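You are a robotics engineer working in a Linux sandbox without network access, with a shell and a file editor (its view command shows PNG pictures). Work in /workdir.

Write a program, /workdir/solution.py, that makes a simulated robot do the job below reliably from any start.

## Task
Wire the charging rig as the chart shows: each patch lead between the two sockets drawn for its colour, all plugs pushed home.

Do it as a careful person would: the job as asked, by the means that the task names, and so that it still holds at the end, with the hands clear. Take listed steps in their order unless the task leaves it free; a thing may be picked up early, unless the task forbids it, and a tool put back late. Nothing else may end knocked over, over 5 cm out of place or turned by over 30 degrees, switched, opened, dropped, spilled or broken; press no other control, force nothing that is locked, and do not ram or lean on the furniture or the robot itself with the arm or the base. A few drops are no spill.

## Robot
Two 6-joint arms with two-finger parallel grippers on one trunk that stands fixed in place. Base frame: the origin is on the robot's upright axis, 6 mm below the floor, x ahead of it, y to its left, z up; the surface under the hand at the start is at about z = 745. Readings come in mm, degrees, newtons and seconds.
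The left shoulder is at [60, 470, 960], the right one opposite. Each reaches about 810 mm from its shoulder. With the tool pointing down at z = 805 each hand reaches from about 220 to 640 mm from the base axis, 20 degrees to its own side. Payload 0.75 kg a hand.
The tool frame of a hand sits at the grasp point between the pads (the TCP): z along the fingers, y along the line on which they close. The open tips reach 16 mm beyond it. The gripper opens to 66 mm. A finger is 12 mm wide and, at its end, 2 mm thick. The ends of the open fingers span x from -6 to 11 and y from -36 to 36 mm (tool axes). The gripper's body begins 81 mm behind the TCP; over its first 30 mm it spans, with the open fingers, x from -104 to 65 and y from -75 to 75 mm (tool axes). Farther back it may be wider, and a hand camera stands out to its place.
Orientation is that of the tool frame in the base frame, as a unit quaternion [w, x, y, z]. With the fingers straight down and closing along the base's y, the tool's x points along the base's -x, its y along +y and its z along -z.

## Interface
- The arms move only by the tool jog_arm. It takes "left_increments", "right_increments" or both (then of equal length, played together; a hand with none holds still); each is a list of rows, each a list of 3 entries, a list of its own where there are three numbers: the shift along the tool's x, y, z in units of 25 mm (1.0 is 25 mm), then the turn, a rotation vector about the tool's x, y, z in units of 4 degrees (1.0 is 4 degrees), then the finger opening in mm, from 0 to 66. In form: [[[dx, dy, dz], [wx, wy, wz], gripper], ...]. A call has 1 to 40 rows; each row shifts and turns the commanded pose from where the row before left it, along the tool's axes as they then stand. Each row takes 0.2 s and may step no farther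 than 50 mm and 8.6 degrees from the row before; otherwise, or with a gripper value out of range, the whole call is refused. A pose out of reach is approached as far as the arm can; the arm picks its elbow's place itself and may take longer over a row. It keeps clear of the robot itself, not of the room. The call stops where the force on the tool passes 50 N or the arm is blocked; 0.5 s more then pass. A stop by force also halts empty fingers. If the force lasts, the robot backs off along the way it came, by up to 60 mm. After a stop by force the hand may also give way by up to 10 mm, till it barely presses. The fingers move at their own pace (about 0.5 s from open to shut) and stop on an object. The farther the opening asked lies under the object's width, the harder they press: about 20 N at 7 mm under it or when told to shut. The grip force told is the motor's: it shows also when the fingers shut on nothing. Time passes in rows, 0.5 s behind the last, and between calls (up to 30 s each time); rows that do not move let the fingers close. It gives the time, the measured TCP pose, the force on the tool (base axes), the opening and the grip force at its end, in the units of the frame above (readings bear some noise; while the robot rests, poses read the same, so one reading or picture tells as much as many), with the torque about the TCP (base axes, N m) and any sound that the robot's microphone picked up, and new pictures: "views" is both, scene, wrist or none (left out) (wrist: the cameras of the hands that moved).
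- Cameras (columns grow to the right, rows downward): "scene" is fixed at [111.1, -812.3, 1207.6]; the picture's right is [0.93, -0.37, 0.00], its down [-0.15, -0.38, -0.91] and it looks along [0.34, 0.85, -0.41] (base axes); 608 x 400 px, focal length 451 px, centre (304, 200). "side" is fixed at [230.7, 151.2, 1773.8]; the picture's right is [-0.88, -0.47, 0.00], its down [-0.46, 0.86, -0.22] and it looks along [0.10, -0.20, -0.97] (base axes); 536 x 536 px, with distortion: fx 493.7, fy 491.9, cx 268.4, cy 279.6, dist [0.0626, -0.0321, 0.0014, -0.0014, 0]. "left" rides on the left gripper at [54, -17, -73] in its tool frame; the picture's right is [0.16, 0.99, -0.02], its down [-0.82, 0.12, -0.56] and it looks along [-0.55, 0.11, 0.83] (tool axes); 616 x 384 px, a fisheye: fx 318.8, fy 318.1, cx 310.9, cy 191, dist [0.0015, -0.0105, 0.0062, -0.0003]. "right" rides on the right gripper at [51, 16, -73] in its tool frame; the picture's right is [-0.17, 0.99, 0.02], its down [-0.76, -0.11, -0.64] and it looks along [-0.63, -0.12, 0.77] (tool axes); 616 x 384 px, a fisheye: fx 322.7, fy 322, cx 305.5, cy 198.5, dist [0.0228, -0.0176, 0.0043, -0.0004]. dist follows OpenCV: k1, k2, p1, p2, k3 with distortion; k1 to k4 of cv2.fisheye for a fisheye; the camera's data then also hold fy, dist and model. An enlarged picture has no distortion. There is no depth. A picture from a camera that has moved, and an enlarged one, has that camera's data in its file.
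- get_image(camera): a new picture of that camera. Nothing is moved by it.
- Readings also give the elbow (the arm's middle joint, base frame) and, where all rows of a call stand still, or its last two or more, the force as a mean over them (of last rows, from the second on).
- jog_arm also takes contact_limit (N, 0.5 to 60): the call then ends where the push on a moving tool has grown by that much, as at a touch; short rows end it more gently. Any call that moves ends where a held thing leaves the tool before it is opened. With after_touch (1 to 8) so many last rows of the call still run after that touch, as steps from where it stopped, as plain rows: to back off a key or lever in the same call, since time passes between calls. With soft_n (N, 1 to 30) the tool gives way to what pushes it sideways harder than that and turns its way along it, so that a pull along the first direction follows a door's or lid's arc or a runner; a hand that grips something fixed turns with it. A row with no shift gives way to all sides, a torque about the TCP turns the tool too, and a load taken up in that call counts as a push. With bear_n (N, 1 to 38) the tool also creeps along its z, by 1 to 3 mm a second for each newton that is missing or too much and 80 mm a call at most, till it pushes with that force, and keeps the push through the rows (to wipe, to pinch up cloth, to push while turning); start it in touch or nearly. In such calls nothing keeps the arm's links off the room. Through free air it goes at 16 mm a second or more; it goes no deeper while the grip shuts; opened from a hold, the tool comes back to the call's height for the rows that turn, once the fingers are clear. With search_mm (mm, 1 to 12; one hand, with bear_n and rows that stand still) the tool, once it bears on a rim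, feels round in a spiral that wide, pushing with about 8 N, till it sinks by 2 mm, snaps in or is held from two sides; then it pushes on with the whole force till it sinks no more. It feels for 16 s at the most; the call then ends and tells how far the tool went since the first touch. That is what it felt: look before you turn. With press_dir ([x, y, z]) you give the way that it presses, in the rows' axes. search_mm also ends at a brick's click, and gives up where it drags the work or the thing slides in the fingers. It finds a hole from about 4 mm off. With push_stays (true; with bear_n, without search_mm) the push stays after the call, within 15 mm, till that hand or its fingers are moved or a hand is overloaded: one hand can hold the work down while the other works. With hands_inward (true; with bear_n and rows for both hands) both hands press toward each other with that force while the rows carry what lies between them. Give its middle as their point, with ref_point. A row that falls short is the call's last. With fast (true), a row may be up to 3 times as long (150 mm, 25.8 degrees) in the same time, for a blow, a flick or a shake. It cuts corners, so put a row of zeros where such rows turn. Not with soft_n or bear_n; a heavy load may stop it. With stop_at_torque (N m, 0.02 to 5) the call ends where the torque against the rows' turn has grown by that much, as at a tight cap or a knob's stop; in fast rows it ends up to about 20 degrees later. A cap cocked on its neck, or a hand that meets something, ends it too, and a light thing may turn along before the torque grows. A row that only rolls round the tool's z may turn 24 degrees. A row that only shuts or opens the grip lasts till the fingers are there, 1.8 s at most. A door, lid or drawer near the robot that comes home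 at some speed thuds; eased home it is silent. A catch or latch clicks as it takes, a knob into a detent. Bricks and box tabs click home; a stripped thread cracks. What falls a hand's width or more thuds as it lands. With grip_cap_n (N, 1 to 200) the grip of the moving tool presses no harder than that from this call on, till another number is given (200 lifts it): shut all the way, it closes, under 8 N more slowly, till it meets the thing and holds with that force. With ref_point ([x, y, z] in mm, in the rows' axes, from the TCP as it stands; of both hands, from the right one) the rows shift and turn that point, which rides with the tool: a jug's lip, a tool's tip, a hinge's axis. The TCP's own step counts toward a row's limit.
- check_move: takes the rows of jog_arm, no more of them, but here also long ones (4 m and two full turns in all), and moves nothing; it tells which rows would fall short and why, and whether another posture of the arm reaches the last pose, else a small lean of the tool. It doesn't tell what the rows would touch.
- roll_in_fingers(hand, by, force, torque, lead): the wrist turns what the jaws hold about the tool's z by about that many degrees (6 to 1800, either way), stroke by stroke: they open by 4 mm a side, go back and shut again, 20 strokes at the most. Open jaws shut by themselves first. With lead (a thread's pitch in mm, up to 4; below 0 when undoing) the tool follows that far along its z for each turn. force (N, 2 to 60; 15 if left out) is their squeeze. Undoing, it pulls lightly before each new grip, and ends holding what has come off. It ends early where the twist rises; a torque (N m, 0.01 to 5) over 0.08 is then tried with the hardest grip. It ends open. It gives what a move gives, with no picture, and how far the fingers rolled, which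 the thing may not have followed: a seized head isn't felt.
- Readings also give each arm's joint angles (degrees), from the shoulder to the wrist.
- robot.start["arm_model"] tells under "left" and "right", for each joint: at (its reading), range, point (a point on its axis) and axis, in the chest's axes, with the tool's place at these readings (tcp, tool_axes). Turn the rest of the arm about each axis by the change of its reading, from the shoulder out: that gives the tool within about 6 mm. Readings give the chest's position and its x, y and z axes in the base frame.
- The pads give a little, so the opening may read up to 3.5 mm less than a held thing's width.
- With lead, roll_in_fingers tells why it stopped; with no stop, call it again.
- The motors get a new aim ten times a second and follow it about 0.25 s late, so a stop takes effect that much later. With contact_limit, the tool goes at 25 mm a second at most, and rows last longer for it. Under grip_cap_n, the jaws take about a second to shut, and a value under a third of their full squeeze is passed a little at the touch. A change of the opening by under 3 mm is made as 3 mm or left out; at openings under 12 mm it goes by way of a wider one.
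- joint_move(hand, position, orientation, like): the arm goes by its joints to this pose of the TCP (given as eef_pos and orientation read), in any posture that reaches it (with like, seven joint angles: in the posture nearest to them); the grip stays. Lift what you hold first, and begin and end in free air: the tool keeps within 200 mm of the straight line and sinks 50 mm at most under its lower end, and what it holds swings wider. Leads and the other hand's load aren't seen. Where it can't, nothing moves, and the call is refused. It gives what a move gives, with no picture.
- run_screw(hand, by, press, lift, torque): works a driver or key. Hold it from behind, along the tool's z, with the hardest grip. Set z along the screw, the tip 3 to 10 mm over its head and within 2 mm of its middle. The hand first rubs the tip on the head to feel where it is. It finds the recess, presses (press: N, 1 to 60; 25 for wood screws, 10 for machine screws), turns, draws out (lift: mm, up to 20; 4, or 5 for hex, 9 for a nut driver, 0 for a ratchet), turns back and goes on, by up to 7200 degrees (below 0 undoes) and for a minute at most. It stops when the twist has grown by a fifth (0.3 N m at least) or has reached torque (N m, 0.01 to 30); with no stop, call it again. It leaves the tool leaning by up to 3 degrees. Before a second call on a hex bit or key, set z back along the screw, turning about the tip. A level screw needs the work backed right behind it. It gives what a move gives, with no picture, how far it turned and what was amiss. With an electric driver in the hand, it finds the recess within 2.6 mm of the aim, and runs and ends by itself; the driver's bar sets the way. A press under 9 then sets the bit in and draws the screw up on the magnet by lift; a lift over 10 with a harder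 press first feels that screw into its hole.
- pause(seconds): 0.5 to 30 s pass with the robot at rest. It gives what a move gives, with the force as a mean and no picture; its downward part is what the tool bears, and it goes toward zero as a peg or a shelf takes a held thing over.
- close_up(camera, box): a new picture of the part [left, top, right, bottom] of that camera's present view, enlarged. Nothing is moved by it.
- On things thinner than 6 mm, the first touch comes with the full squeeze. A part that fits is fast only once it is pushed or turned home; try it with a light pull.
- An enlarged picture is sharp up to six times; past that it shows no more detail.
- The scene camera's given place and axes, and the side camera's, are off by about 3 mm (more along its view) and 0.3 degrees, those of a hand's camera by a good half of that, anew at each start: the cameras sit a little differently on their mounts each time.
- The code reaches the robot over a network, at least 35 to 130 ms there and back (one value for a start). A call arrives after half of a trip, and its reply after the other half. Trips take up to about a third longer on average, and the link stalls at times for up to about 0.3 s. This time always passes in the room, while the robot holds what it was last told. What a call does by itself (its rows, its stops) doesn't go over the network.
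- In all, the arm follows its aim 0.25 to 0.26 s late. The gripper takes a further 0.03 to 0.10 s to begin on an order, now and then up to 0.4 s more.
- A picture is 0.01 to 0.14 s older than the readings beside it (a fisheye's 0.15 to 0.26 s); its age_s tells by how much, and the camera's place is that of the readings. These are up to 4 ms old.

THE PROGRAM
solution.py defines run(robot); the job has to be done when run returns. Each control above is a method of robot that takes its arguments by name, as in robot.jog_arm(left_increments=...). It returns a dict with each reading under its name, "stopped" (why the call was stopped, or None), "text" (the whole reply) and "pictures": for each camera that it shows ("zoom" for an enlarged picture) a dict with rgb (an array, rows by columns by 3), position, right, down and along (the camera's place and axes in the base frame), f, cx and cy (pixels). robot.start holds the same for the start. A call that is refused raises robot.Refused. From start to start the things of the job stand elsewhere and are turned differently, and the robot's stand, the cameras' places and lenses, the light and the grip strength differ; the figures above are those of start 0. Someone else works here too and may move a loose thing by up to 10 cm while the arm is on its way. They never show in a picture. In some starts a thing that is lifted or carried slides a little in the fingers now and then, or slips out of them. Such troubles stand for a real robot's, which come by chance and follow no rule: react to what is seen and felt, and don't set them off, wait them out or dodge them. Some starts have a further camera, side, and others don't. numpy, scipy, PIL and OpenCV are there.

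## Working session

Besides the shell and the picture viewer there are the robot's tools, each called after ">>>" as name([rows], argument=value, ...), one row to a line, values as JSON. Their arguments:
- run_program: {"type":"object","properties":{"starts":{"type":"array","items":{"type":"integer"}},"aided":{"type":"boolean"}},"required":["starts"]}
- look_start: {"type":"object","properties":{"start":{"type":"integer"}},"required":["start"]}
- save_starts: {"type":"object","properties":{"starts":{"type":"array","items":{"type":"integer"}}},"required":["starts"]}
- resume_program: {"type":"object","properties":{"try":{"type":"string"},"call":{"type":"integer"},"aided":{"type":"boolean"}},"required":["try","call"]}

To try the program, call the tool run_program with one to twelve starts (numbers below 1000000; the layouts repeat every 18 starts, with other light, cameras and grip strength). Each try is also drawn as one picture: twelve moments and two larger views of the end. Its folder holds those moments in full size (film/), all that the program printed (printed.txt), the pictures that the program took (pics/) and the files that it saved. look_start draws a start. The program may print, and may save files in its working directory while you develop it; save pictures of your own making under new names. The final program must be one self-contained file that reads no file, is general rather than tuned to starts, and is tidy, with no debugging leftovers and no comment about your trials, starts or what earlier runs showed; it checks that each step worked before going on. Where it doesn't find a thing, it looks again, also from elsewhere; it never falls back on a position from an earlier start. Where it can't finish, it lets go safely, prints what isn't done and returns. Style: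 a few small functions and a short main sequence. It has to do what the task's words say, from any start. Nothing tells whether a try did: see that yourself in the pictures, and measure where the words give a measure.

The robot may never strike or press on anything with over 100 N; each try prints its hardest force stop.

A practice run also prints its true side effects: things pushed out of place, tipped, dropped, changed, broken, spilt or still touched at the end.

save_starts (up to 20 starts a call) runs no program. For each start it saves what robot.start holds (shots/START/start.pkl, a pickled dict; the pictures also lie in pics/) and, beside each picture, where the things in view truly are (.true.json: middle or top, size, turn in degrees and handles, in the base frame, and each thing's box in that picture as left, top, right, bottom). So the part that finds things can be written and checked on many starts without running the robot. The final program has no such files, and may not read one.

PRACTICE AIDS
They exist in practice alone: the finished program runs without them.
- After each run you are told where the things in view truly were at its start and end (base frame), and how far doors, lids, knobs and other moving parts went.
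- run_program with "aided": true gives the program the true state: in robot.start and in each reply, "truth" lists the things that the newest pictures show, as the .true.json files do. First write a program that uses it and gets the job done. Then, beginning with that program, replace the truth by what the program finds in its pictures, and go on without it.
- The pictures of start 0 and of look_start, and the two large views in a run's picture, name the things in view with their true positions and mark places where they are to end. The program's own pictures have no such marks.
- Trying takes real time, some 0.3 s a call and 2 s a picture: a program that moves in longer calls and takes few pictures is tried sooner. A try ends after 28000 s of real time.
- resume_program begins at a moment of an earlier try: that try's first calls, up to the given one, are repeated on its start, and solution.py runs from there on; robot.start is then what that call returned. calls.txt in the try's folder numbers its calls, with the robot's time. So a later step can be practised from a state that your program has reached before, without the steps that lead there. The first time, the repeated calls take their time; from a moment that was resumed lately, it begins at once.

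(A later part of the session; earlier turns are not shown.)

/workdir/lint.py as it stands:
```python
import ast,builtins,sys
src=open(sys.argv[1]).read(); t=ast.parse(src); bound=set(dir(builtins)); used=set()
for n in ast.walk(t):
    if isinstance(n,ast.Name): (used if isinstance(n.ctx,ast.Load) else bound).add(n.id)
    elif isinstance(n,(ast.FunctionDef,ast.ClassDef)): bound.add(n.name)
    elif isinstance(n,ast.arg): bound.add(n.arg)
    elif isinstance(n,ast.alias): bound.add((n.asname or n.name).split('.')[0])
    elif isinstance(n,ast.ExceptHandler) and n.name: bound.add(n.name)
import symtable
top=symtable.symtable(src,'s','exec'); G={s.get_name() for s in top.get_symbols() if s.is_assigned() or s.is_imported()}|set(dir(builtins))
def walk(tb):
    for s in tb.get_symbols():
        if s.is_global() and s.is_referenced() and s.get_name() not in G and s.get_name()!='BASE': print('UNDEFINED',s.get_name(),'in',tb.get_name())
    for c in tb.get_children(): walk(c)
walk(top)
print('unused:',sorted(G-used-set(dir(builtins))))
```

View /workdir/tmp/m.png

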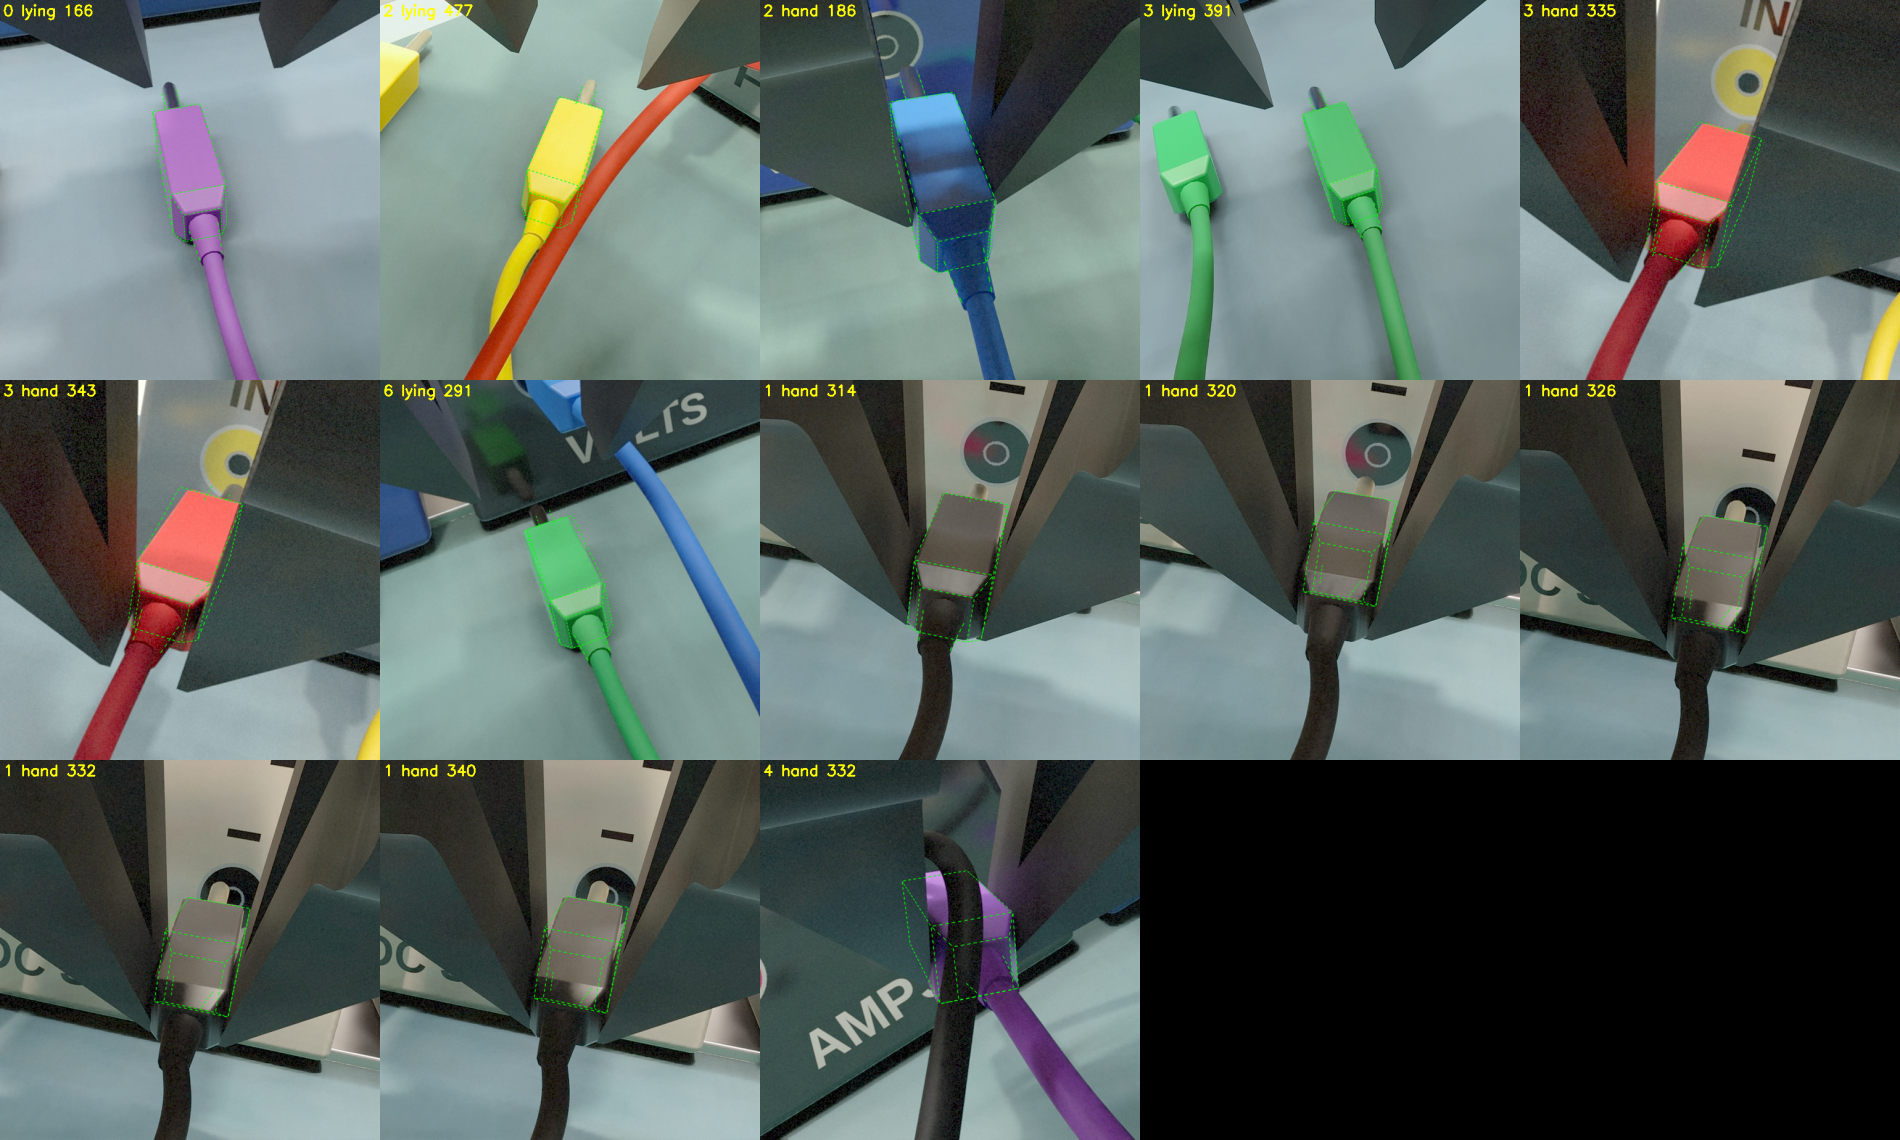

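```bash
cd /workdir && wc -l src/*.py && cat src/a_core.py
```

```text
  302 src/a_core.py
   87 src/b_calib.py
  169 src/c_rig.py
   71 src/d_plug.py
   49 src/e_fit.py
  182 src/f_plan.py
  298 src/g_main.py
   88 src/z_dev.py
 1246 total
"""Wire the charging rig as its chart shows, working from the cameras on the two hands.

Lengths are in mm and poses are 4x4 matrices in the base frame. A plug's frame lies in the middle
of its body's front face, x along the pin. A socket's frame is that of a plug that is home in it.
"""
import contextlib
import itertools

import cv2
import numpy as np
from scipy import ndimage, sparse
from scipy.optimize import least_squares, linear_sum_assignment
from scipy.sparse.csgraph import connected_components
from scipy.sparse.linalg import spsolve
from scipy.spatial.transform import Rotation

OPEN = 66
BENCH = 745
CARRY = 68
CORD = 300
PIN = 17
ROUNDS = 30
INKS = {"red": (0.9, 0.2, 0.2), "yellow": (1.0, 0.85, 0.15), "black": (0.1, 0.1, 0.1),
        "purple": (0.65, 0.25, 0.8), "blue": (0.2, 0.45, 0.9), "green": (0.15, 0.65, 0.3)}
JOINTS = [0, 1, 3, 4, 5, 6]
STIFFNESS = np.array([140, 500, 350, 70, 350, 12]) * 1000


class Trouble(Exception):
    """A step did not work."""


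class NoPlug(Trouble):
    """What looked like a plug may be none."""


# ---------------------------------------------------------------- geometry

def frame(place=(0, 0, 0), axes=np.eye(3)):
    pose = np.eye(4)
    pose[:3, :3], pose[:3, 3] = axes, place
    return pose


def turn(order, *degrees):
    angles = degrees if len(degrees) > 1 else degrees[0]
    return frame(axes=Rotation.from_euler(order, angles, degrees=True).as_matrix())


def shift(x=0, y=0, z=0):
    return frame((x, y, z))


def inverse(pose):
    return frame(-pose[:3, 3] @ pose[:3, :3], pose[:3, :3].T)


def apply(pose, points):
    return np.asarray(points) @ pose[:3, :3].T + pose[:3, 3]


def unit(vectors):
    return vectors / np.linalg.norm(vectors, axis=-1, keepdims=True)


def nudged(pose, step):
    """The pose after a shift and a turn about its own origin, both in base axes."""
    return frame(pose[:3, 3] + step[:3], Rotation.from_rotvec(step[3:]).as_matrix() @ pose[:3, :3])


def step_between(start, end):
    spin = Rotation.from_matrix(end[:3, :3] @ start[:3, :3].T).as_rotvec()
    return np.r_[end[:3, 3] - start[:3, 3], spin]


def line(start, end, stride=30, swing=6):
    """Evenly spaced poses from just after start up to end."""
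    step = step_between(start, end)
    count = int(max(np.linalg.norm(step[:3]) / stride, np.degrees(np.linalg.norm(step[3:])) / swing)) + 1
    return [nudged(start, step * (k + 1) / count) for k in range(count)]


def hand_down(tilt, yaw=0, roll=0):
    """The tool pointing down, its fingers tilted forward by so many degrees."""
    return turn("ZXY", yaw, roll, 180 - tilt)


def heading(pose):
    return np.degrees(np.arctan2(pose[1, 0], pose[0, 0]))


def grid(xs, ys, zs):
    return np.stack(np.meshgrid(xs, ys, zs, indexing="ij"), -1).squeeze()


# ---------------------------------------------------------------- arms

class Arm:
    """One arm: its kinematics, the errors of its readings, and moves that allow for both."""

    def __init__(self, robot, name):
        model = robot.start["arm_model"][name]
        chest = np.array(robot.start["chest position"])
        self.robot, self.name, self.side = robot, name, 1 if name == "left" else -1
        self.zero = np.radians(model["at"])[JOINTS]
        self.limits = np.radians(model["range"])[JOINTS]
        self.axes = unit(np.array(model["axis"])[JOINTS])
        self.pivots = np.array(model["point"])[JOINTS] + chest
        self.tool = frame(model["tcp"] + chest, Rotation.from_matrix(np.transpose(model["tool_axes"])).as_matrix())
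        self.offsets = np.zeros(6)
        self.mount = np.zeros(6)
        self.lag = np.zeros((2, 6))
        self.opening = OPEN
        self.joints = self.zero
        self.read(robot.start)
        self.command = self.forward(self.joints)[0]
        self.eye = View(self, robot.start["pictures"][name])

    def forward(self, joints):
        """The tool's pose and Jacobian at these joint angles."""
        pose, axes, pivots = np.eye(4), [], []
        turns = Rotation.from_rotvec(self.axes * (joints - self.zero)[:, None]).as_matrix()
        for axis, pivot, spin in zip(self.axes, self.pivots, turns):
            axes.append(pose[:3, :3] @ axis)
            pivots.append(apply(pose, pivot))
            pose = pose @ frame(pivot - spin @ pivot, spin)
        pose = pose @ self.tool
        return pose, np.hstack([np.cross(axes, pose[:3, 3] - pivots), axes]).T

    def solve(self, goal, joints):
        """Joint angles near the given ones that put the tool at the goal, or None."""
        for _ in range(25):
            pose, jacobian = self.forward(joints)
            error = step_between(pose, goal)
            if np.abs(error).max() < 1e-4:
                return joints
            joints = joints + np.linalg.lstsq(jacobian, error, rcond=None)[0].clip(-0.3, 0.3)
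        return None

    def ease(self, goal):
        """By how many degrees a pose stays clear of the arm's limits, full stretch and straight wrist."""
        joints = self.solve(goal, self.zero)
        if joints is None:
            return -180
        room = np.degrees(np.abs(self.limits - joints[:, None]).min()) * np.all(joints == joints.clip(*self.limits.T))
        _, _, elbow, twist, wrist, _ = np.degrees(np.minimum(joints, joints - self.offsets))
        return min(2 * room - 10, elbow - 32, wrist - 9, (90 - abs(twist)) / 2)

    def read(self, reply):
        w, x, y, z = reply[self.name + "_orientation"]
        pose = frame(reply[self.name + "_eef_pos"], Rotation.from_quat([x, y, z, w]).as_matrix())
        told = np.radians(reply[self.name + "_joint angles"])[JOINTS]
        exact = self.solve(pose, told)
        self.joints = told if exact is None else exact
        self.gap = reply[self.name + "_opening"]
        self.force = np.array(reply[self.name + "_ft_force"])
        self.heard = reply.get("heard") or ""

    @property
    def pose(self):
        """Where the tool truly is."""
        return self.forward(self.joints + self.offsets)[0]

    def commands(self, goals, stride, force=(0, 0, 0)):
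        """Commands that take the tool straight through the goals while it presses with a force.

        Each joint is led by its lag, and by as much as it gives under that force.
        """
        joints, pose, commands = self.joints + self.offsets, self.pose, []
        lead = force @ self.forward(joints)[1][:3] / STIFFNESS - self.offsets
        for goal in goals:
            for pose in line(pose, goal, stride, max(stride / 5, 2)):
                before, joints = joints, self.solve(pose, joints)
                if joints is None:
                    raise Trouble("the %s hand cannot reach there" % self.name)
                self.falling = (joints < before).astype(int)
                for part in np.linspace(before, joints, 2 + int(np.abs(joints - before).max() / 0.2))[1:]:
                    commands.append(self.forward(part + lead + self.lag[self.falling, range(6)])[0])
        return commands

    def learn_lag(self):
        wanted = self.solve(self.command, self.joints)
        if wanted is not None:
            lag = self.lag[self.falling, range(6)]
            self.lag[self.falling, range(6)] = (lag + (wanted - self.joints).clip(-0.04, 0.04)) / 2

    def rows(self, commands):
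        rows = []
        for command in commands:
            for pose in line(self.command, command, 49, 8.4):
                step = step_between(np.eye(4), inverse(self.command) @ pose)
                rows.append([(step[:3] / 25).tolist(), (np.degrees(step[3:]) / 4).tolist(), self.opening])
                self.command = pose
        return rows


def jog(commands, rest=2):
    """Send each arm along its list of commands; True if they got to the end."""
    rows = {arm: arm.rows(path) for arm, path in commands.items()}
    length = max(map(len, rows.values())) + rest
    for arm, own in rows.items():
        own += [[[0, 0, 0], [0, 0, 0], arm.opening]] * (length - len(own))
    for first in range(0, length, 40):
        reply = arm.robot.jog_arm(**{arm.name + "_increments": own[first:first + 40] for arm, own in rows.items()})
        for arm in rows:
            arm.read(reply)
        if reply["stopped"] or "out of reach" in reply["text"]:
            for arm in rows:
                arm.command = arm.forward(arm.joints)[0]
            return False
    return True


def move_together(goals, stride=30):
    """Move through free air along the goals given for each arm."""
    if not jog({arm: arm.commands(own, stride) for arm, own in goals.items()}):
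        raise Trouble("a move was cut short")
    for arm in goals:
        arm.learn_lag()


def move(arm, *goals, stride=30):
    move_together({arm: goals}, stride)


def relax(arm):
    """Stop pressing on whatever the hand touches."""
    jog({arm: line(arm.command, arm.forward(arm.joints + arm.lag.mean(0))[0], 10)})


def set_fingers(arm, opening):
    arm.opening = opening
    jog({arm: []}, rest=4)


# ---------------------------------------------------------------- pictures

class View:
    """A picture from a hand's camera, placed by the arm's present calibration."""

    def __init__(self, arm, picture):
        axes = np.transpose([picture["right"], picture["down"], picture["along"]])
        told = frame(picture["position"], Rotation.from_matrix(axes).as_matrix())
        self.arm, self.joints, self.gap, self.rgb = arm, arm.joints, arm.gap, picture["rgb"]
        self.told_in_tool = inverse(arm.forward(arm.joints)[0]) @ told
        self.focal = np.array([picture["f"], picture.get("fy", picture["f"])])
        self.centre = np.array([picture["cx"], picture["cy"]]) - 0.5
        self.lens = np.r_[picture["dist"][::-1], 1] if picture.get("model") == "fisheye" else None
        self.place()

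    def place(self):
        self.tool, jacobian = self.arm.forward(self.joints + self.arm.offsets)
        self.in_tool = nudged(self.told_in_tool, self.arm.mount)
        self.pose = self.tool @ self.in_tool
        jacobian[:3] += np.cross(jacobian[3:].T, self.pose[:3, 3] - self.tool[:3, 3]).T
        self.sensitivity = np.hstack([jacobian, np.kron(np.eye(2), self.tool[:3, :3])])

    def project(self, points):
        local = apply(inverse(self.pose), points)
        if self.lens is None:
            return self.centre + self.focal * local[..., :2] / np.maximum(local[..., 2:], 1e-3)
        radius = np.linalg.norm(local[..., :2], axis=-1, keepdims=True) + 1e-9
        angle = np.minimum(np.arctan2(radius, local[..., 2:]), 1.4)
        return self.centre + self.focal * local[..., :2] / radius * angle * np.polyval(self.lens, angle ** 2)

    def sample(self, points, *images):
        """The images' values where a grid of points shows in the picture."""
        pixels = self.project(points).clip(-9, 9999).astype(np.float32)
        return [cv2.remap(image, pixels, None, cv2.INTER_LINEAR) for image in images]

    def clear(self, margin=1.5, fingers=(-1, 1)):
        """A mask of the pixels that the hand's own fingers leave free."""
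        mask = np.ones(self.rgb.shape[:2], np.uint8)
        for side, (a, b) in itertools.product(fingers, zip(FINGER, FINGER[1:])):
            corners = np.vstack([grid([x0 - margin, x1 + margin], side * (self.gap / 2 + np.r_[y0 - margin, y1 + margin]),
                                      [z + margin]).reshape(-1, 3) for z, x0, x1, y0, y1 in (a, b)])
            points = np.linspace(corners[:, None], corners[None], 5).reshape(-1, 3)
            cv2.fillConvexPoly(mask, cv2.convexHull(self.project(apply(self.tool, points)).clip(-9999, 9999).astype(np.int32)), 0)
        if self.lens is not None:
            rows, columns = np.indices(mask.shape)
            mask[np.hypot(columns - self.centre[0], rows - self.centre[1]) > self.focal[0]] = 0
        return mask


# Sections through a finger: z, then its span in x and, from the pad outward, in y.
FINGER = [(16, -1, 11, 0, 3), (3, -6, 14, 0, 8), (-17, -13, 18, 2, 18), (-37, -21, 22, 4, 27), (-50, -27, 31, 5, 30), (-80, -22, 22, 5, 30)]


def look(arm):
    reply = arm.robot.get_image(camera=arm.name)
    return View(arm, reply["pictures"][arm.name])


def close_up(arm, point, radius=35):
    """An enlarged picture of what lies round a point."""
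    point = apply(arm.eye.tool @ inverse(arm.pose), point)
    half = radius * arm.eye.focal[0] / np.linalg.norm(point - arm.eye.pose[:3, 3])
    pixel, size = arm.eye.project(point), np.array(arm.eye.rgb.shape[1::-1])
    if (pixel < 10).any() or (pixel > size - 10).any():
        raise Trouble("the plug is out of the camera's view")
    box = np.r_[np.maximum(pixel - half, 0), np.minimum(pixel + half, size)].astype(int)
    return View(arm, arm.robot.close_up(camera=arm.name, box=box.tolist())["pictures"]["zoom"])
```

```bash
cd /workdir && cat src/g_main.py
```

```text
# ---------------------------------------------------------------- taking and carrying

def look_down_on(arm, point, height=120):
    poses = [frame(point) @ hand_down(lean, 0, -lean * arm.side) @ shift(z=-height) for lean in (0, 8, 16, 24)]
    move(arm, easiest(poses, arm.ease)[0])


def sight_plug(arm, rig, leads, plug, colour):
    """Look closely at a plug that was spotted; gives its pose, the leads round it and the close view."""
    look_down_on(arm, middle(plug))
    views = leads.views + [look(arm)]
    near = [pose for _, pose in Leads(rig, views[-1:], plug, range(-85, 45), range(-60, 60)).plugs(colour)
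            if np.linalg.norm(middle(pose) - middle(plug)) < 20] + [plug]
    view = close_up(arm, middle(near[0]), 42)
    plug, match = max((fit_plug([view], near[0] @ way_round, (3, 3, 1, 3, 1, 6), rig.size)
                       for way_round in (np.eye(4), shift(-28) @ turn("z", 180))), key=lambda fit: fit[1])
    DBG("fit1", err(rig.mat, plug), match, err(near[0], plug), len(near))
    plug = frame(plug[:3, 3]) @ turn("z", heading(plug))
    around = Leads(rig, views, plug @ shift(z=8), range(-110, 45), range(-60, 60))
    if match < 0.24 or around.share(plug, range(-24, -2), (-3, 0, 3), set(TINTS) - {colour}) > 0.7:
        raise NoPlug("there is no %s plug where one was spotted" % colour)
    return plug, around, view


def measure_plug(arm, rig, view, plug, held):
    """The plug's exact pose, with the help of a second view from just above it."""
    arm.opening = AJAR
    move(arm, shift(z=50) @ plug @ shift(-20) @ held)
    views = [view, close_up(arm, middle(plug), 40)]
    plug, match = fit_plug(views, plug, (2, 2, 2.5, 10, 5, 4), rig.size)
    DBG("fit2", err(rig.mat, plug), match); KEEP("lying", views, plug, rig.size)
    if match < 0.22:
        raise NoPlug("the plug does not show clearly")
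    return plug


def take(arm, rig, plug, held, run_up):
    """Come down astride the cord, slide up to the plug and grip it; gives the tool's pose in the plug's frame."""
    goal = plug @ held
    mat = apply(plug, grid((-26, 0), (-6, 6), (-6, 6)) * rig.size)[..., 2].min()
    goal = shift(z=max(mat + 0.5 - apply(goal, OUTLINE)[:, 2].min(), 0)) @ goal
    if max(comfort(arm, rig, goal @ shift(back)) for back in (0, 4)) < -5:
        raise Trouble("the hand cannot get at the plug")
    behind = shift(*-run_up * plug[:2, 0]) @ goal
    move(arm, shift(z=45) @ behind, shift(z=20) @ behind, stride=8)
    jog({arm: arm.commands([shift(z=7 if run_up < 10 else 3) @ behind], 5)})
    for press in (0, 5, 10):
        jog({arm: arm.commands([goal], 5, np.array([0, 0, -press]))})
        if arm.pose[2, 3] < goal[2, 3] + 1.2:
            break
    DBG("down", err(goal @ inverse(held), arm.pose @ inverse(held)), arm.force, press, run_up)
    if arm.pose[2, 3] > goal[2, 3] + 3:
        raise Trouble("something lies under the fingers")
    set_fingers(arm, 0)
    DBG("gap", arm.gap, rig.size)
    if not holds_plug(arm, rig):
        set_fingers(arm, AJAR)
        raise Trouble("the fingers did not close on the plug alone")
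    held = inverse(plug) @ arm.pose
    return shift(held[0, 3], 0, held[2, 3]) @ hand_down(np.degrees(np.arctan2(held[0, 2], -held[2, 2])))


def holds_plug(arm, rig):
    """Whether the fingers are as far apart as a plug alone would keep them, less the pads' give."""
    return -1.3 < arm.gap - (12 * rig.size - 0.9) < 0.8


def lift(arm, rig, held, way_out):
    """Draw the plug out from under cords and sockets, and raise it over the other leads."""
    backward = -(arm.pose @ inverse(held))[:2, 0]
    poses = [shift(*length * backward, 7) @ arm.pose for length in range(0, way_out + 5, 5)]
    free = [poses[0], *itertools.takewhile(lambda pose: comfort(arm, rig, pose) > -5, poses[2:])][-1]
    away = frame(rig.mat[:3, 0] * min(-60 - (inverse(rig.mat) @ free @ inverse(held))[0, 3], 0)) @ free
    move(arm, poses[0], free, shift(z=8) @ away, shift(z=CARRY - 7) @ away, stride=15)


def carry(arm, rig, goal, held):
    """Take the plug over the other leads to a pose."""
    if not holds_plug(arm, rig):
        raise Trouble("the fingers no longer hold the plug alone")
    move(arm, shift(z=rig.mat[2, 3] + CARRY - goal[2, 3]) @ goal @ held, goal @ held, stride=15)


def in_hand(arm, rig, held):
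    """The tool's pose in the frame of the plug that it holds, as the camera shows it now."""
    guess = arm.pose @ inverse(held)
    views = [close_up(arm, middle(guess), 28)]
    plug, match = fit_plug(views, guess, (3, 1.2, 2.5, 0.5, 8, 0.3), rig.size)
    DBG("hand", err(guess, plug), match, arm.gap); KEEP("hand", views, plug, rig.size)
    if match < 0.2 or not holds_plug(arm, rig):
        raise Trouble("the plug does not sit right in the fingers")
    return inverse(plug) @ arm.pose


def let_go(arm):
    """Open the fingers a little and draw them away."""
    relax(arm)
    set_fingers(arm, AJAR)
    jog({arm: arm.commands([arm.pose @ shift(z=-22), shift(z=50) @ arm.pose @ shift(z=-22)], 15)})


def back_out(arm, rig):
    """Lay down what the hand still holds, and raise it."""
    x, _, height = apply(inverse(rig.mat) @ arm.pose, (11, 0, 16))
    if arm.opening == 0 and arm.gap > 1:
        away = frame(rig.mat[:3, 0] * min(-85 - x, 0)) @ arm.pose
        jog({arm: arm.commands([away, shift(z=min(2 - height, 0)) @ away], 8)})
    if arm.opening == 0 or height < 45:
        let_go(arm)
    arm.opening = OPEN


def tug(arms, rig, leads, k, near):
    """Pinch the cord of socket k's lead and draw it a little way toward the open mat."""
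    arm, tool = cord_grip(arms, rig, leads, rig.colours[k], near)
    tool = shift(z=rig.mat[2, 3] - 6 * rig.size - apply(tool, OUTLINE)[:, 2].min()) @ tool
    towards = unit(apply((rig.sockets[k] + rig.twin(k)) / 2, (-150, 0, 0))[:2] - tool[:2, 3])
    DBG("NOTE tug", rig.colours[k], arm.name, err(rig.mat, tool @ inverse(hand_down(0))))
    park(arms[arm is arms[0]])
    arm.opening = AJAR
    move(arm, shift(z=110) @ tool, shift(z=60) @ tool)
    move(arm, shift(z=20) @ tool, stride=10)
    jog({arm: arm.commands([tool], 5, np.array([0, 0, -5]))})
    set_fingers(arm, 0)
    DBG("NOTE pinch", arm.gap, err(tool, arm.pose))
    if arm.gap < 1:
        raise NoPlug("the fingers did not find the cord")
    poses = [shift(*length * towards, 12) @ tool for length in range(0, 61, 10)]
    move(arm, *itertools.takewhile(lambda pose: arm.ease(pose) > -5, poses), stride=10)
    let_go(arm)


# ---------------------------------------------------------------- plugging in

def press(arm, seat, held, force):
    """Push straight, with a slight twist to and fro; gives how far the plug then stands out."""
    depth = (inverse(seat) @ arm.pose @ inverse(held))[0, 3]
    twists = [seat @ shift(depth) @ turn("x", roll) @ held for roll in (4, -4, 4, -4, 0)]
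    jog({arm: arm.commands(twists, 10, force * seat[:3, 0])})
    DBG("push", force, err(seat, arm.pose @ inverse(held)), arm.force, arm.gap, arm.heard)
    return -(inverse(seat) @ arm.pose @ inverse(held))[0, 3]


def try_hole(arm, rig, aim, held):
    """Line the pin up just short of the panel and feed it forward; True if it goes in."""
    def tip():
        depth, *off = apply(inverse(aim) @ arm.pose @ inverse(held), (PIN * rig.size, 0, 0))
        return depth, np.linalg.norm(off)

    for short in (11, 5, 3, 2.5, 2):
        move(arm, aim @ shift(-PIN * rig.size - short) @ held, stride=8)
        if short < 4 and tip()[1] < 1:
            break
    DBG("aimed", err(aim, arm.pose @ inverse(held)), arm.force)
    if tip()[1] > 6:
        raise Trouble("the lead is caught")
    jog({arm: arm.commands([aim @ shift(9 - PIN * rig.size) @ held], 2.5)})
    DBG("probe", err(aim, arm.pose @ inverse(held)), arm.force)
    return tip()[0] > 2.5 and tip()[1] < 3.5 and press(arm, aim, held, 14) < PIN * rig.size - 6


def find_hole(arm, rig, socket, held):
    """Put the pin into the socket; gives the seat and the grip."""
    for outward, up in ((0, 0), (0.8, 0), (0, 1.6), (0, -1.6), (-1.8, 0), (2, 0), (1.5, 2.5), (-1.5, 2.5)):
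        held = in_hand(arm, rig, held)
        seat, rating = seat_for(arm, rig, socket, held)
        if rating < -5:
            raise Trouble("the plug cannot be put in as it is held")
        if try_hole(arm, rig, seat @ shift(0, (0.3 + outward) * arm.side, 0.3 + up), held):
            return seat, held
        move(arm, seat @ shift(-35) @ held, stride=8)
    raise Trouble("the pin does not find the socket")


def push_home(arm, seat, held):
    """Push ever harder till the plug snaps in, then once more, and let go."""
    for force in (18, 22, 25, 28, 31, 34, 37):
        snapped = "snap" in arm.heard
        if press(arm, seat, held, force) < -5 or snapped:
            break
    let_go(arm)


def standing_out(arm, rig, seat):
    """How far a plug stands out of its seat, or None if there is none in it."""
    arm.opening = OPEN
    for back, height in ((40, 70), (60, 95)):
        look_down_on(arm, apply(seat, (-back, 0, 0)), height)
        views = [close_up(arm, middle(seat))]
        plug, match = fit_plug(views, seat @ shift(-2), (5, 0.7, 0.4, 15, 1, 1), rig.size)
        DBG("home", err(seat, plug), match); KEEP("home", views, plug, rig.size)
        if match > 0.22:
            return -(inverse(seat) @ plug)[0, 3]
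    return None


def make_sure(rig, k):
    """True if socket k's plug is seen to be home. If not, push it again, and failing that, take it out."""
    arm, seat, held = rig.filled[k]
    for attempt in range(3):
        gap = standing_out(arm, rig, seat)
        if gap is None:
            del rig.filled[k]
        if gap is None or gap < 2.1 or attempt == 2:
            return gap is not None and gap < 2.1
        arm.opening = AJAR
        for height in (40, 10, 0):
            move(arm, seat @ shift(-gap) @ held @ shift(z=-height), stride=15)
        set_fingers(arm, 0)
        if attempt == 0:
            push_home(arm, seat, held)
        else:
            any(press(arm, seat, held, force) > 10 for force in (-8, -14, -20))
            back_out(arm, rig)


# ---------------------------------------------------------------- the job

def wire(arms, rig, leads, plug, k, tries):
    """Take a plug to socket k, or else to a place from which it can be taken there."""
    socket, colour = rig.sockets[k], rig.colours[k]
    arm = (direct_way(arms, rig, plug, socket) or any_way(arms, rig, plug) or nearest_first(arms, plug))[0]
    park(arms[arm is arms[0]])
    direct = way = None
    if tries % 3 < 2:
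        plug, around, view = sight_plug(arm, rig, leads, plug, colour)
        direct = direct_way([arm], rig, plug, socket)
        way = direct or any_way([arm], rig, plug)
    if not way:
        return tug(arms, rig, leads, k, apply(plug, (-55 - 10 * tries, 0, 0)))
    DBG("JOB", colour, k, arm.name, bool(direct), err(rig.mat, plug), np.degrees(np.arctan2(way[1][0, 2], -way[1][2, 2])))
    run_up = run_up_for(arm, rig, around, plug, way[1], 3 + 16 * (tries % 3))
    drawn_back = way_out(around, plug, colour, run_up)
    DBG("approach", run_up, drawn_back)
    held = take(arm, rig, measure_plug(arm, rig, view, plug, way[1]), way[1], run_up)
    lift(arm, rig, held, drawn_back)
    if direct:
        carry(arm, rig, seat_for(arm, rig, socket, held)[0] @ shift(-35), held)
        seat, held = find_hole(arm, rig, socket, held)
        rig.filled[k] = arm, seat, way[1]
        push_home(arm, seat, held)
        make_sure(rig, k)
    else:
        held = in_hand(arm, rig, held)
        place = resting_place(arms, arm, rig, leads, socket, held)
        carry(arm, rig, shift(z=10) @ place, held)
        jog({arm: arm.commands([shift(z=1) @ place @ held], 4)})
        let_go(arm)


def inspect(arms, rig):
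    """The sockets whose plugs are seen to be home."""
    home = set()
    for arm in arms:
        park(arms[arm is arms[0]])
        home |= {k for k in sorted(rig.filled) if rig.filled[k][0] is arm and make_sure(rig, k)}
    return home


def work(arms, rig):
    """Wire one plug after another; gives the sockets that are not done."""
    setbacks = Setbacks()
    for count in range(ROUNDS):
        SAVE(arms, rig)
        plug = None
        try:
            for arm in arms:
                back_out(arm, rig)
            if len(rig.filled) < len(rig.sockets):
                leads = scan(arms, rig, count)
                plug, k = next_job(rig, leads, setbacks)
                wire(arms, rig, leads, plug, k, len(setbacks.at(plug)))
            elif len(inspect(arms, rig)) == len(rig.sockets):
                return []
        except Trouble as trouble:
            DBG("TROUBLE", trouble)
            if plug is not None:
                setbacks.append((plug, trouble))
    for arm in arms:
        back_out(arm, rig)
    return sorted(set(range(len(rig.sockets))) - inspect(arms, rig))


def run(robot):
    arms = [Arm(robot, "left"), Arm(robot, "right")]
    try:
        rig = survey(arms)
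        for k in work(arms, rig):
            print("Not done: the %s plug of socket %d from the left." % (rig.colours[k], k + 1))
    except (Trouble, robot.Refused) as trouble:
        print("The wiring is not done:", trouble)
    for arm in arms:
        with contextlib.suppress(Trouble, robot.Refused):
            if arm.opening == 0:
                let_go(arm)
            park(arm)
```

```bash
cd /workdir && cat src/f_plan.py src/z_dev.py; cat build.sh
```

```text
# ---------------------------------------------------------------- planning

AJAR = 21
# Corners of the fingers and of the gripper's body, in the tool's frame.
OUTLINE = np.vstack([grid((x0, x1), (-AJAR / 2 - y, AJAR / 2 + y), [z]).reshape(-1, 3) for z, x0, x1, _, y in FINGER]
                    + [grid(xs, (-y, y), zs).reshape(-1, 3) for xs, y, zs in (((-37, 32), 76, (-77, -103)), ((-104, 65), 35, (-100, -125)))])


def grip(tilt, roll=0):
    """The tool in the frame of a plug that it holds."""
    return turn("x", roll) @ shift(-23, 0, -5.5) @ hand_down(tilt) @ shift(-11, 0, -16)


def middle(plug):
    return apply(plug, (-15, 0, 0))


def comfort(arm, rig, tool):
    """The arm's ease at a pose, as far as it matters; below zero if the rig or a plug in it is in the way."""
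    x, _, z = apply(inverse(rig.mat) @ tool, OUTLINE).T
    if ((x > -4) & (z < 112)).any():
        return -180
    heights, *spans = np.transpose(FINGER[::-1])
    for k in rig.filled:
        x, y, z = apply(inverse(tool) @ rig.sockets[k], grid(range(-32, 0, 8), [0], [0])).T
        front, back, _, width = (np.interp(z, heights, span) for span in spans)
        if ((z < 20) & (x > front - 6) & (x < back + 6) & (np.abs(y) < AJAR / 2 + width + 6)).any():
            return -180
    return min(arm.ease(tool), 10)


def easiest(choices, rate):
    """The first of the choices that is comfortable, else the best one, and its rating."""
    best = None, -np.inf
    for choice in choices:
        best = max(best, (choice, rate(choice)), key=lambda pair: pair[1])
        if best[1] >= 10:
            break
    return best


def nearest_first(arms, *poses):
    return sorted(arms, key=lambda arm: -arm.side * sum(pose[1, 3] for pose in poses))


def seat_for(arm, rig, socket, held):
    """The socket, rolled about its axis as suits the arm, and the comfort there."""
    return easiest([socket @ turn("x", -roll * arm.side) for roll in (0, 12, 24)],
                   lambda seat: min(comfort(arm, rig, seat @ shift(back) @ held) for back in (0, -35)))


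def direct_way(arms, rig, plug, socket):
    """An arm and a grip that can both take the plug and put it into the socket, or None."""
    def rate(way):
        taking = comfort(way[0], rig, plug @ way[1])
        return taking if taking < 0 else min(taking, seat_for(way[0], rig, socket, way[1])[1])

    way, rating = easiest([(arm, grip(tilt)) for arm in nearest_first(arms, plug, socket) for tilt in (26, 22, 18, 32, 40)], rate)
    return way if rating > 0 else None


def any_way(arms, rig, plug):
    """An arm and a grip that can at least take the plug, or None."""
    way, rating = easiest([(arm, grip(tilt)) for tilt in (15, 5, 25, -5, 35, 45, -20) for arm in arms],
                          lambda way: comfort(way[0], rig, plug @ way[1]))
    return way if rating > 0 else None


def cord_between(rig, first, second):
    """Points along the bow that a lead makes between plugs at these two poses."""
    a, b = apply(first, (-38, 0, 0)), apply(second, (-38, 0, 0))
    depth = 0.44 * np.sqrt(max((CORD * rig.size) ** 2 - ((a - b) ** 2).sum(), 0))
    angles = np.linspace(0, np.pi, 40)[:, None]
    bow = a + (b - a) * (1 - np.cos(angles)) / 2 - rig.mat[:3, 0] * depth * np.abs(np.sin(angles)) ** 0.7
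    return np.vstack([np.linspace(first[:3, 3], a, 4), bow])


def covering(cord, plug):
    """How far a cord would be in the way of taking a plug, from 0 to 1."""
    apart = cord[:, None, :2] - apply(plug, grid((-35, -15, 10), [0], [0]))[:, :2]
    return np.clip((38 - np.linalg.norm(apart, axis=-1).min()) / 28, 0, 1)


def loose_plugs(rig, leads, setbacks):
    """For each colour, the likeliest plugs on the mat, as many as it has vacant sockets."""
    def trust(score, plug):
        x, y, _ = middle(inverse(rig.mat) @ plug)
        return score - 0.3 * (x > 0 or abs(y) > 400) - 0.2 * sum(isinstance(trouble, NoPlug) for trouble in setbacks.at(plug))

    loose = {}
    for colour in filter(rig.vacant, INKS):
        found = sorted(((trust(*spot), spot[1]) for spot in leads.plugs(colour)), key=lambda pair: -pair[0])
        loose[colour] = found[:len(rig.vacant(colour))]
        DBG("spot", colour, *[np.r_[(inverse(rig.mat) @ p)[:2, 3], heading(inverse(rig.mat) @ p), s].round(2) for s, p in found[:4]])
    return loose


def next_job(rig, leads, setbacks):
    """The plug to take next and its socket: its lead is to cover no other plug and not to cross itself."""
    loose, jobs = loose_plugs(rig, leads, setbacks), []
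    for colour, found in loose.items():
        for (trust, plug), k in itertools.product(found, rig.vacant(colour)):
            socket, twin = rig.sockets[k], rig.twin(k)
            unsure = len(found) < len(rig.vacant(colour)) or found[-1][0] < 0.55
            cost = 2 * unsure + max(0.6 - trust, 0) + 0.4 * len(setbacks.at(plug))
            cost += 2 * leads.share(plug, range(-30, -6, 2), (-14, -11, 11, 14))
            mates = [other for _, other in found if other is not plug]
            for mate in mates:
                outward = unit(socket[:3, 3] - twin[:3, 3])
                cost += 0.2 + 3 * sum((middle(pose) - middle(mate)) @ outward < room for pose, room in ((plug, 0), (socket, 20)))
            cord = cord_between(rig, socket, (mates + [twin])[0])
            cost += sum(covering(cord, other) for own in loose if own != colour for _, other in loose[own])
            jobs.append((cost, plug, k))
    if not jobs:
        raise Trouble("no loose plug is in sight")
    DBG("costs", *["%d:%.2f" % (k, c) for c, _, k in sorted(jobs, key=lambda job: job[0])[:5]])
    return min(jobs, key=lambda job: job[0])[1:]


def resting_place(arms, arm, rig, leads, socket, held):
    """A free place where the arm can lay its plug so that it can be taken to the socket from there."""
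    start = arm.pose @ inverse(held)
    below = frame([*socket[:2, 3], rig.mat[2, 3]], socket[:3, :3])
    places = {(x, y, yaw): below @ shift(x, y) @ turn("z", yaw)
              for x in (-45, -65, -90, -120) for y in range(-200, 201, 20) for yaw in (0, -30, 30, -60, 60)}
    order = sorted(places, key=lambda key: 1500 * leads.share(places[key], range(-36, 18, 3), range(-18, 19, 3))
                   + abs(key[1]) / 2 + abs(key[2]) + np.linalg.norm(places[key][:2, 3] - start[:2, 3]) / 2)
    reachable = []
    for key in order:
        if comfort(arm, rig, places[key] @ held) > 2:
            reachable.append(places[key])
            if all(direct_way(arms, rig, places[key] @ shift(-10) @ turn("z", spring), socket) for spring in (-12, 12)):
                DBG("rest at", key, len(reachable))
                return places[key]
    if not reachable:
        raise Trouble("there is no place to lay the plug down")
    return reachable[0]


def run_up_for(arm, rig, leads, plug, held, least):
    """How far behind their grip the fingers come down, so as to land on no cord. Near the plug, black is its shadow."""
    def cost(run_up):
        landing = plug @ shift(-run_up)
        cords = sum(leads.share(landing, range(-33, -3, 2), np.r_[ys, -ys], colours)
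                    for ys, colours in ((np.arange(10, 16), TINTS), (np.arange(15, 20), ["black"])))
        return max(cords, 0.03) + run_up / 700 + (comfort(arm, rig, landing @ held) < -5)

    return min(range(least, 60, 4), key=cost)


def way_out(leads, plug, colour, run_up):
    """How far a plug must be drawn back to come out from under the cords that cross it ahead of the fingers."""
    def cord_leaves(place, side):
        return max(leads.share(place @ turn("z", side * slant), np.arange(7, 19) / np.sin(np.radians(slant)), [0], set(INKS) - {colour})
                   for slant in range(30, 151, 8)) > 0.75

    crossings = (x for x in range(-20 - run_up, 22, 3) if all(cord_leaves(plug @ shift(x), side) for side in (-1, 1)))
    return 28 - next(crossings, 28)


def cord_grip(arms, rig, leads, colour, near):
    """An arm, and a pose in which it can pinch a lead's cord at a free spot near a place."""
    def cost(spot):
        return (np.linalg.norm(spot[:2, 3] - near[:2]) / 100 + 3 * leads.share(spot, range(-12, 13, 3), (-13, -9, -6, 6, 9, 13))
                - 2 * leads.share(spot, range(-15, 16, 3), [0], [colour]))

    for spot in sorted(leads.cord(colour), key=cost)[:80]:
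        arm = nearest_first(arms, spot)[0]
        tools = [spot @ turn("z", yaw) @ shift(17) @ grip(tilt, roll) for roll in (0, -15, 15) for tilt in (0, 12, -12) for yaw in (0, 180)]
        tool, rating = easiest(tools, lambda tool: comfort(arm, rig, tool))
        if rating > 0:
            return arm, tool
    raise NoPlug("no hand can take the %s lead where it lies" % colour)


class Setbacks(list):
    """The places at which a plug gave trouble."""

    def at(self, plug):
        return [trouble for place, trouble in self if np.linalg.norm(middle(plug) - middle(place)) < 20]


# ---- development only
import pickle, time
np.set_printoptions(precision=2, suppress=True, linewidth=220)
LOGTXT = []
def DBG(*a):
    s = ' '.join('%.2f' % x if isinstance(x, (float, np.floating)) else str(x) for x in a)
    LOGTXT.append('[%d] ' % NCALL[0] + s)
    if ECHO: print(LOGTXT[-1])
NCALL = [0]
ECHO = False
class Recorder:
    def __init__(s, robot):
        s.robot = robot; s.start = robot.start; s.Refused = robot.Refused; s.log = [('start', {}, s.strip(robot.start))]
    def strip(s, r):
        r = dict(r); r['pictures'] = {k: {a: b for a, b in p.items() if a != 'rgb'} for k, p in r.get('pictures', {}).items()}
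        return r
    def __getattr__(s, name):
        def call(**kw):
            r = getattr(s.robot, name)(**kw); s.log.append((name, kw, s.strip(r))); NCALL[0] += 1; s.last = r
            if r.get('stopped') or 'out of reach' in r['text']: DBG('STOP', r.get('stopped'), r['text'][:300].split('\n')[0])
            return r
        return call
if 'run' in globals():
    _run = run
    def run(robot):
        rec = Recorder(robot); t0 = time.process_time()
        try: _run(rec)
        except Exception:
            import traceback; DBG(traceback.format_exc()); print('CRASH', traceback.format_exc()[-120:])
        finally:
            DBG('cpu', time.process_time() - t0)
            pickle.dump(rec.log, open('log.pkl', 'wb')); open('dbg.txt', 'w').write('\n'.join(LOGTXT) + '\n')
def restore(robot, folder):
    cal, points, sockets = pickle.load(open('/workdir/runs/%s/state.pkl' % folder, 'rb'))
    if 'arm_model' not in robot.start: robot.start['arm_model'] = pickle.load(open('/workdir/runs/%s/log.pkl' % folder, 'rb'))[0][2]['arm_model']
    first = pickle.load(open('/workdir/runs/%s/log.pkl' % globals().get('BASE', folder), 'rb'))[0][2]
    rb = type('R', (), {})(); rb.start = first
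    for p in first['pictures'].values(): p['rgb'] = np.zeros((384, 616, 3), np.uint8)
    arms = [Arm(rb, 'left'), Arm(rb, 'right')]
    for a in arms: a.robot = robot; a.read(robot.start)
    for a, c in zip(arms, cal): a.offsets, a.mount, a.lag, a.command = c
    return arms, points, sockets
def scene_zoom(robot, X, rad, cam='scene'):
    p = pickle.load(open('/workdir/runs/%s/log.pkl' % BASE, 'rb'))[0][2]['pictures'][cam]
    l = np.array([p['right'], p['down'], p['along']]) @ (X - p['position']); u = l[:2] / l[2] * p['f'] + [p['cx'], p['cy']]; w = rad * p['f'] / l[2]
    robot.close_up(camera=cam, box=[max(0, int(v)) for v in (u[0] - w, u[1] - w, u[0] + w, u[1] + w)])
def err(a, b):
    e = step_between(np.eye(4), inverse(a) @ b); e[3:] = np.degrees(e[3:]); return e.round(1)
def SAVE(arms, rig):
    DBG('SAVE', sorted(rig.filled))
    pickle.dump(([(a.offsets, a.mount, a.lag.copy(), a.command) for a in arms], (rig.colours, {k: (a.name, s, h) for k, (a, s, h) in rig.filled.items()}), rig.sockets), open('state%d.pkl' % NCALL[0], 'wb'))
KEPT = []
def KEEP(kind, *a):
    if kind != 'map':
        KEPT.append((kind, NCALL[0], len(a[0])) + a[1:]); pickle.dump(KEPT, open('fits.pkl', 'wb'))
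def resume(robot, folder, call):
    import glob
    d = '/workdir/runs/' + folder; log = pickle.load(open(d + '/log.pkl', 'rb'))
    n = max(k for k in (int(f.split('state')[-1][:-4]) for f in glob.glob(d + '/state[0-9]*.pkl')) if k <= call)
    cal, (colours, vacant), sockets = pickle.load(open(d + '/state%d.pkl' % n, 'rb'))
    rb = type('R', (), {})(); rb.start = log[0][2]
    for p in rb.start['pictures'].values(): p['rgb'] = np.zeros((384, 616, 3), np.uint8)
    arms = [Arm(rb, 'left'), Arm(rb, 'right')]
    for a, c in zip(arms, cal):
        a.offsets, a.mount, a.lag, a.command = c
        for name, kw, r in log[n + 1:call + 1]:
            for s, w, g in kw.get(a.name + '_increments', []):
                a.command = a.command @ nudged(np.eye(4), np.r_[np.array(s) * 25, np.radians(w) * 4]); a.opening = g
            if a.name + '_increments' in kw:
                a.read(r)
                if r['stopped'] or 'out of reach' in r['text']: a.command = a.forward(a.joints)[0]
        a.robot = robot; a.read(robot.start)
    rig = Rig(sockets, colours); rig.filled = {k: (arms[n == 'right'], s, h) for k, (n, s, h) in vacant.items()}
    try: fits = [f for f in pickle.load(open(d + '/fits.pkl', 'rb')) if f[0] == 'hand' and f[1] <= call]
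    except Exception: fits = []
    held = None
    if fits:
        k = fits[-1][1]; a = arms[log[k][1]['camera'] == 'right']; keep = a.joints
        a.read([r for _, kw, r in log[:k] if a.name + '_increments' in kw][-1]); held = inverse(fits[-1][3]) @ a.pose; a.read(robot.start)
    return arms, rig, held
_wire = wire
def wire(*a):
    try: return _wire(*a)
    except Trouble: raise
    except Exception:
        import traceback; DBG(traceback.format_exc()); raise Trouble('crash')
#!/bin/bash
# build.sh [experiment.py]: development build with the recorder
cd /workdir; cat src/[a-y]_*.py $1 src/z_dev.py > solution.py; python -m py_compile solution.py
python lint.py solution.py
```

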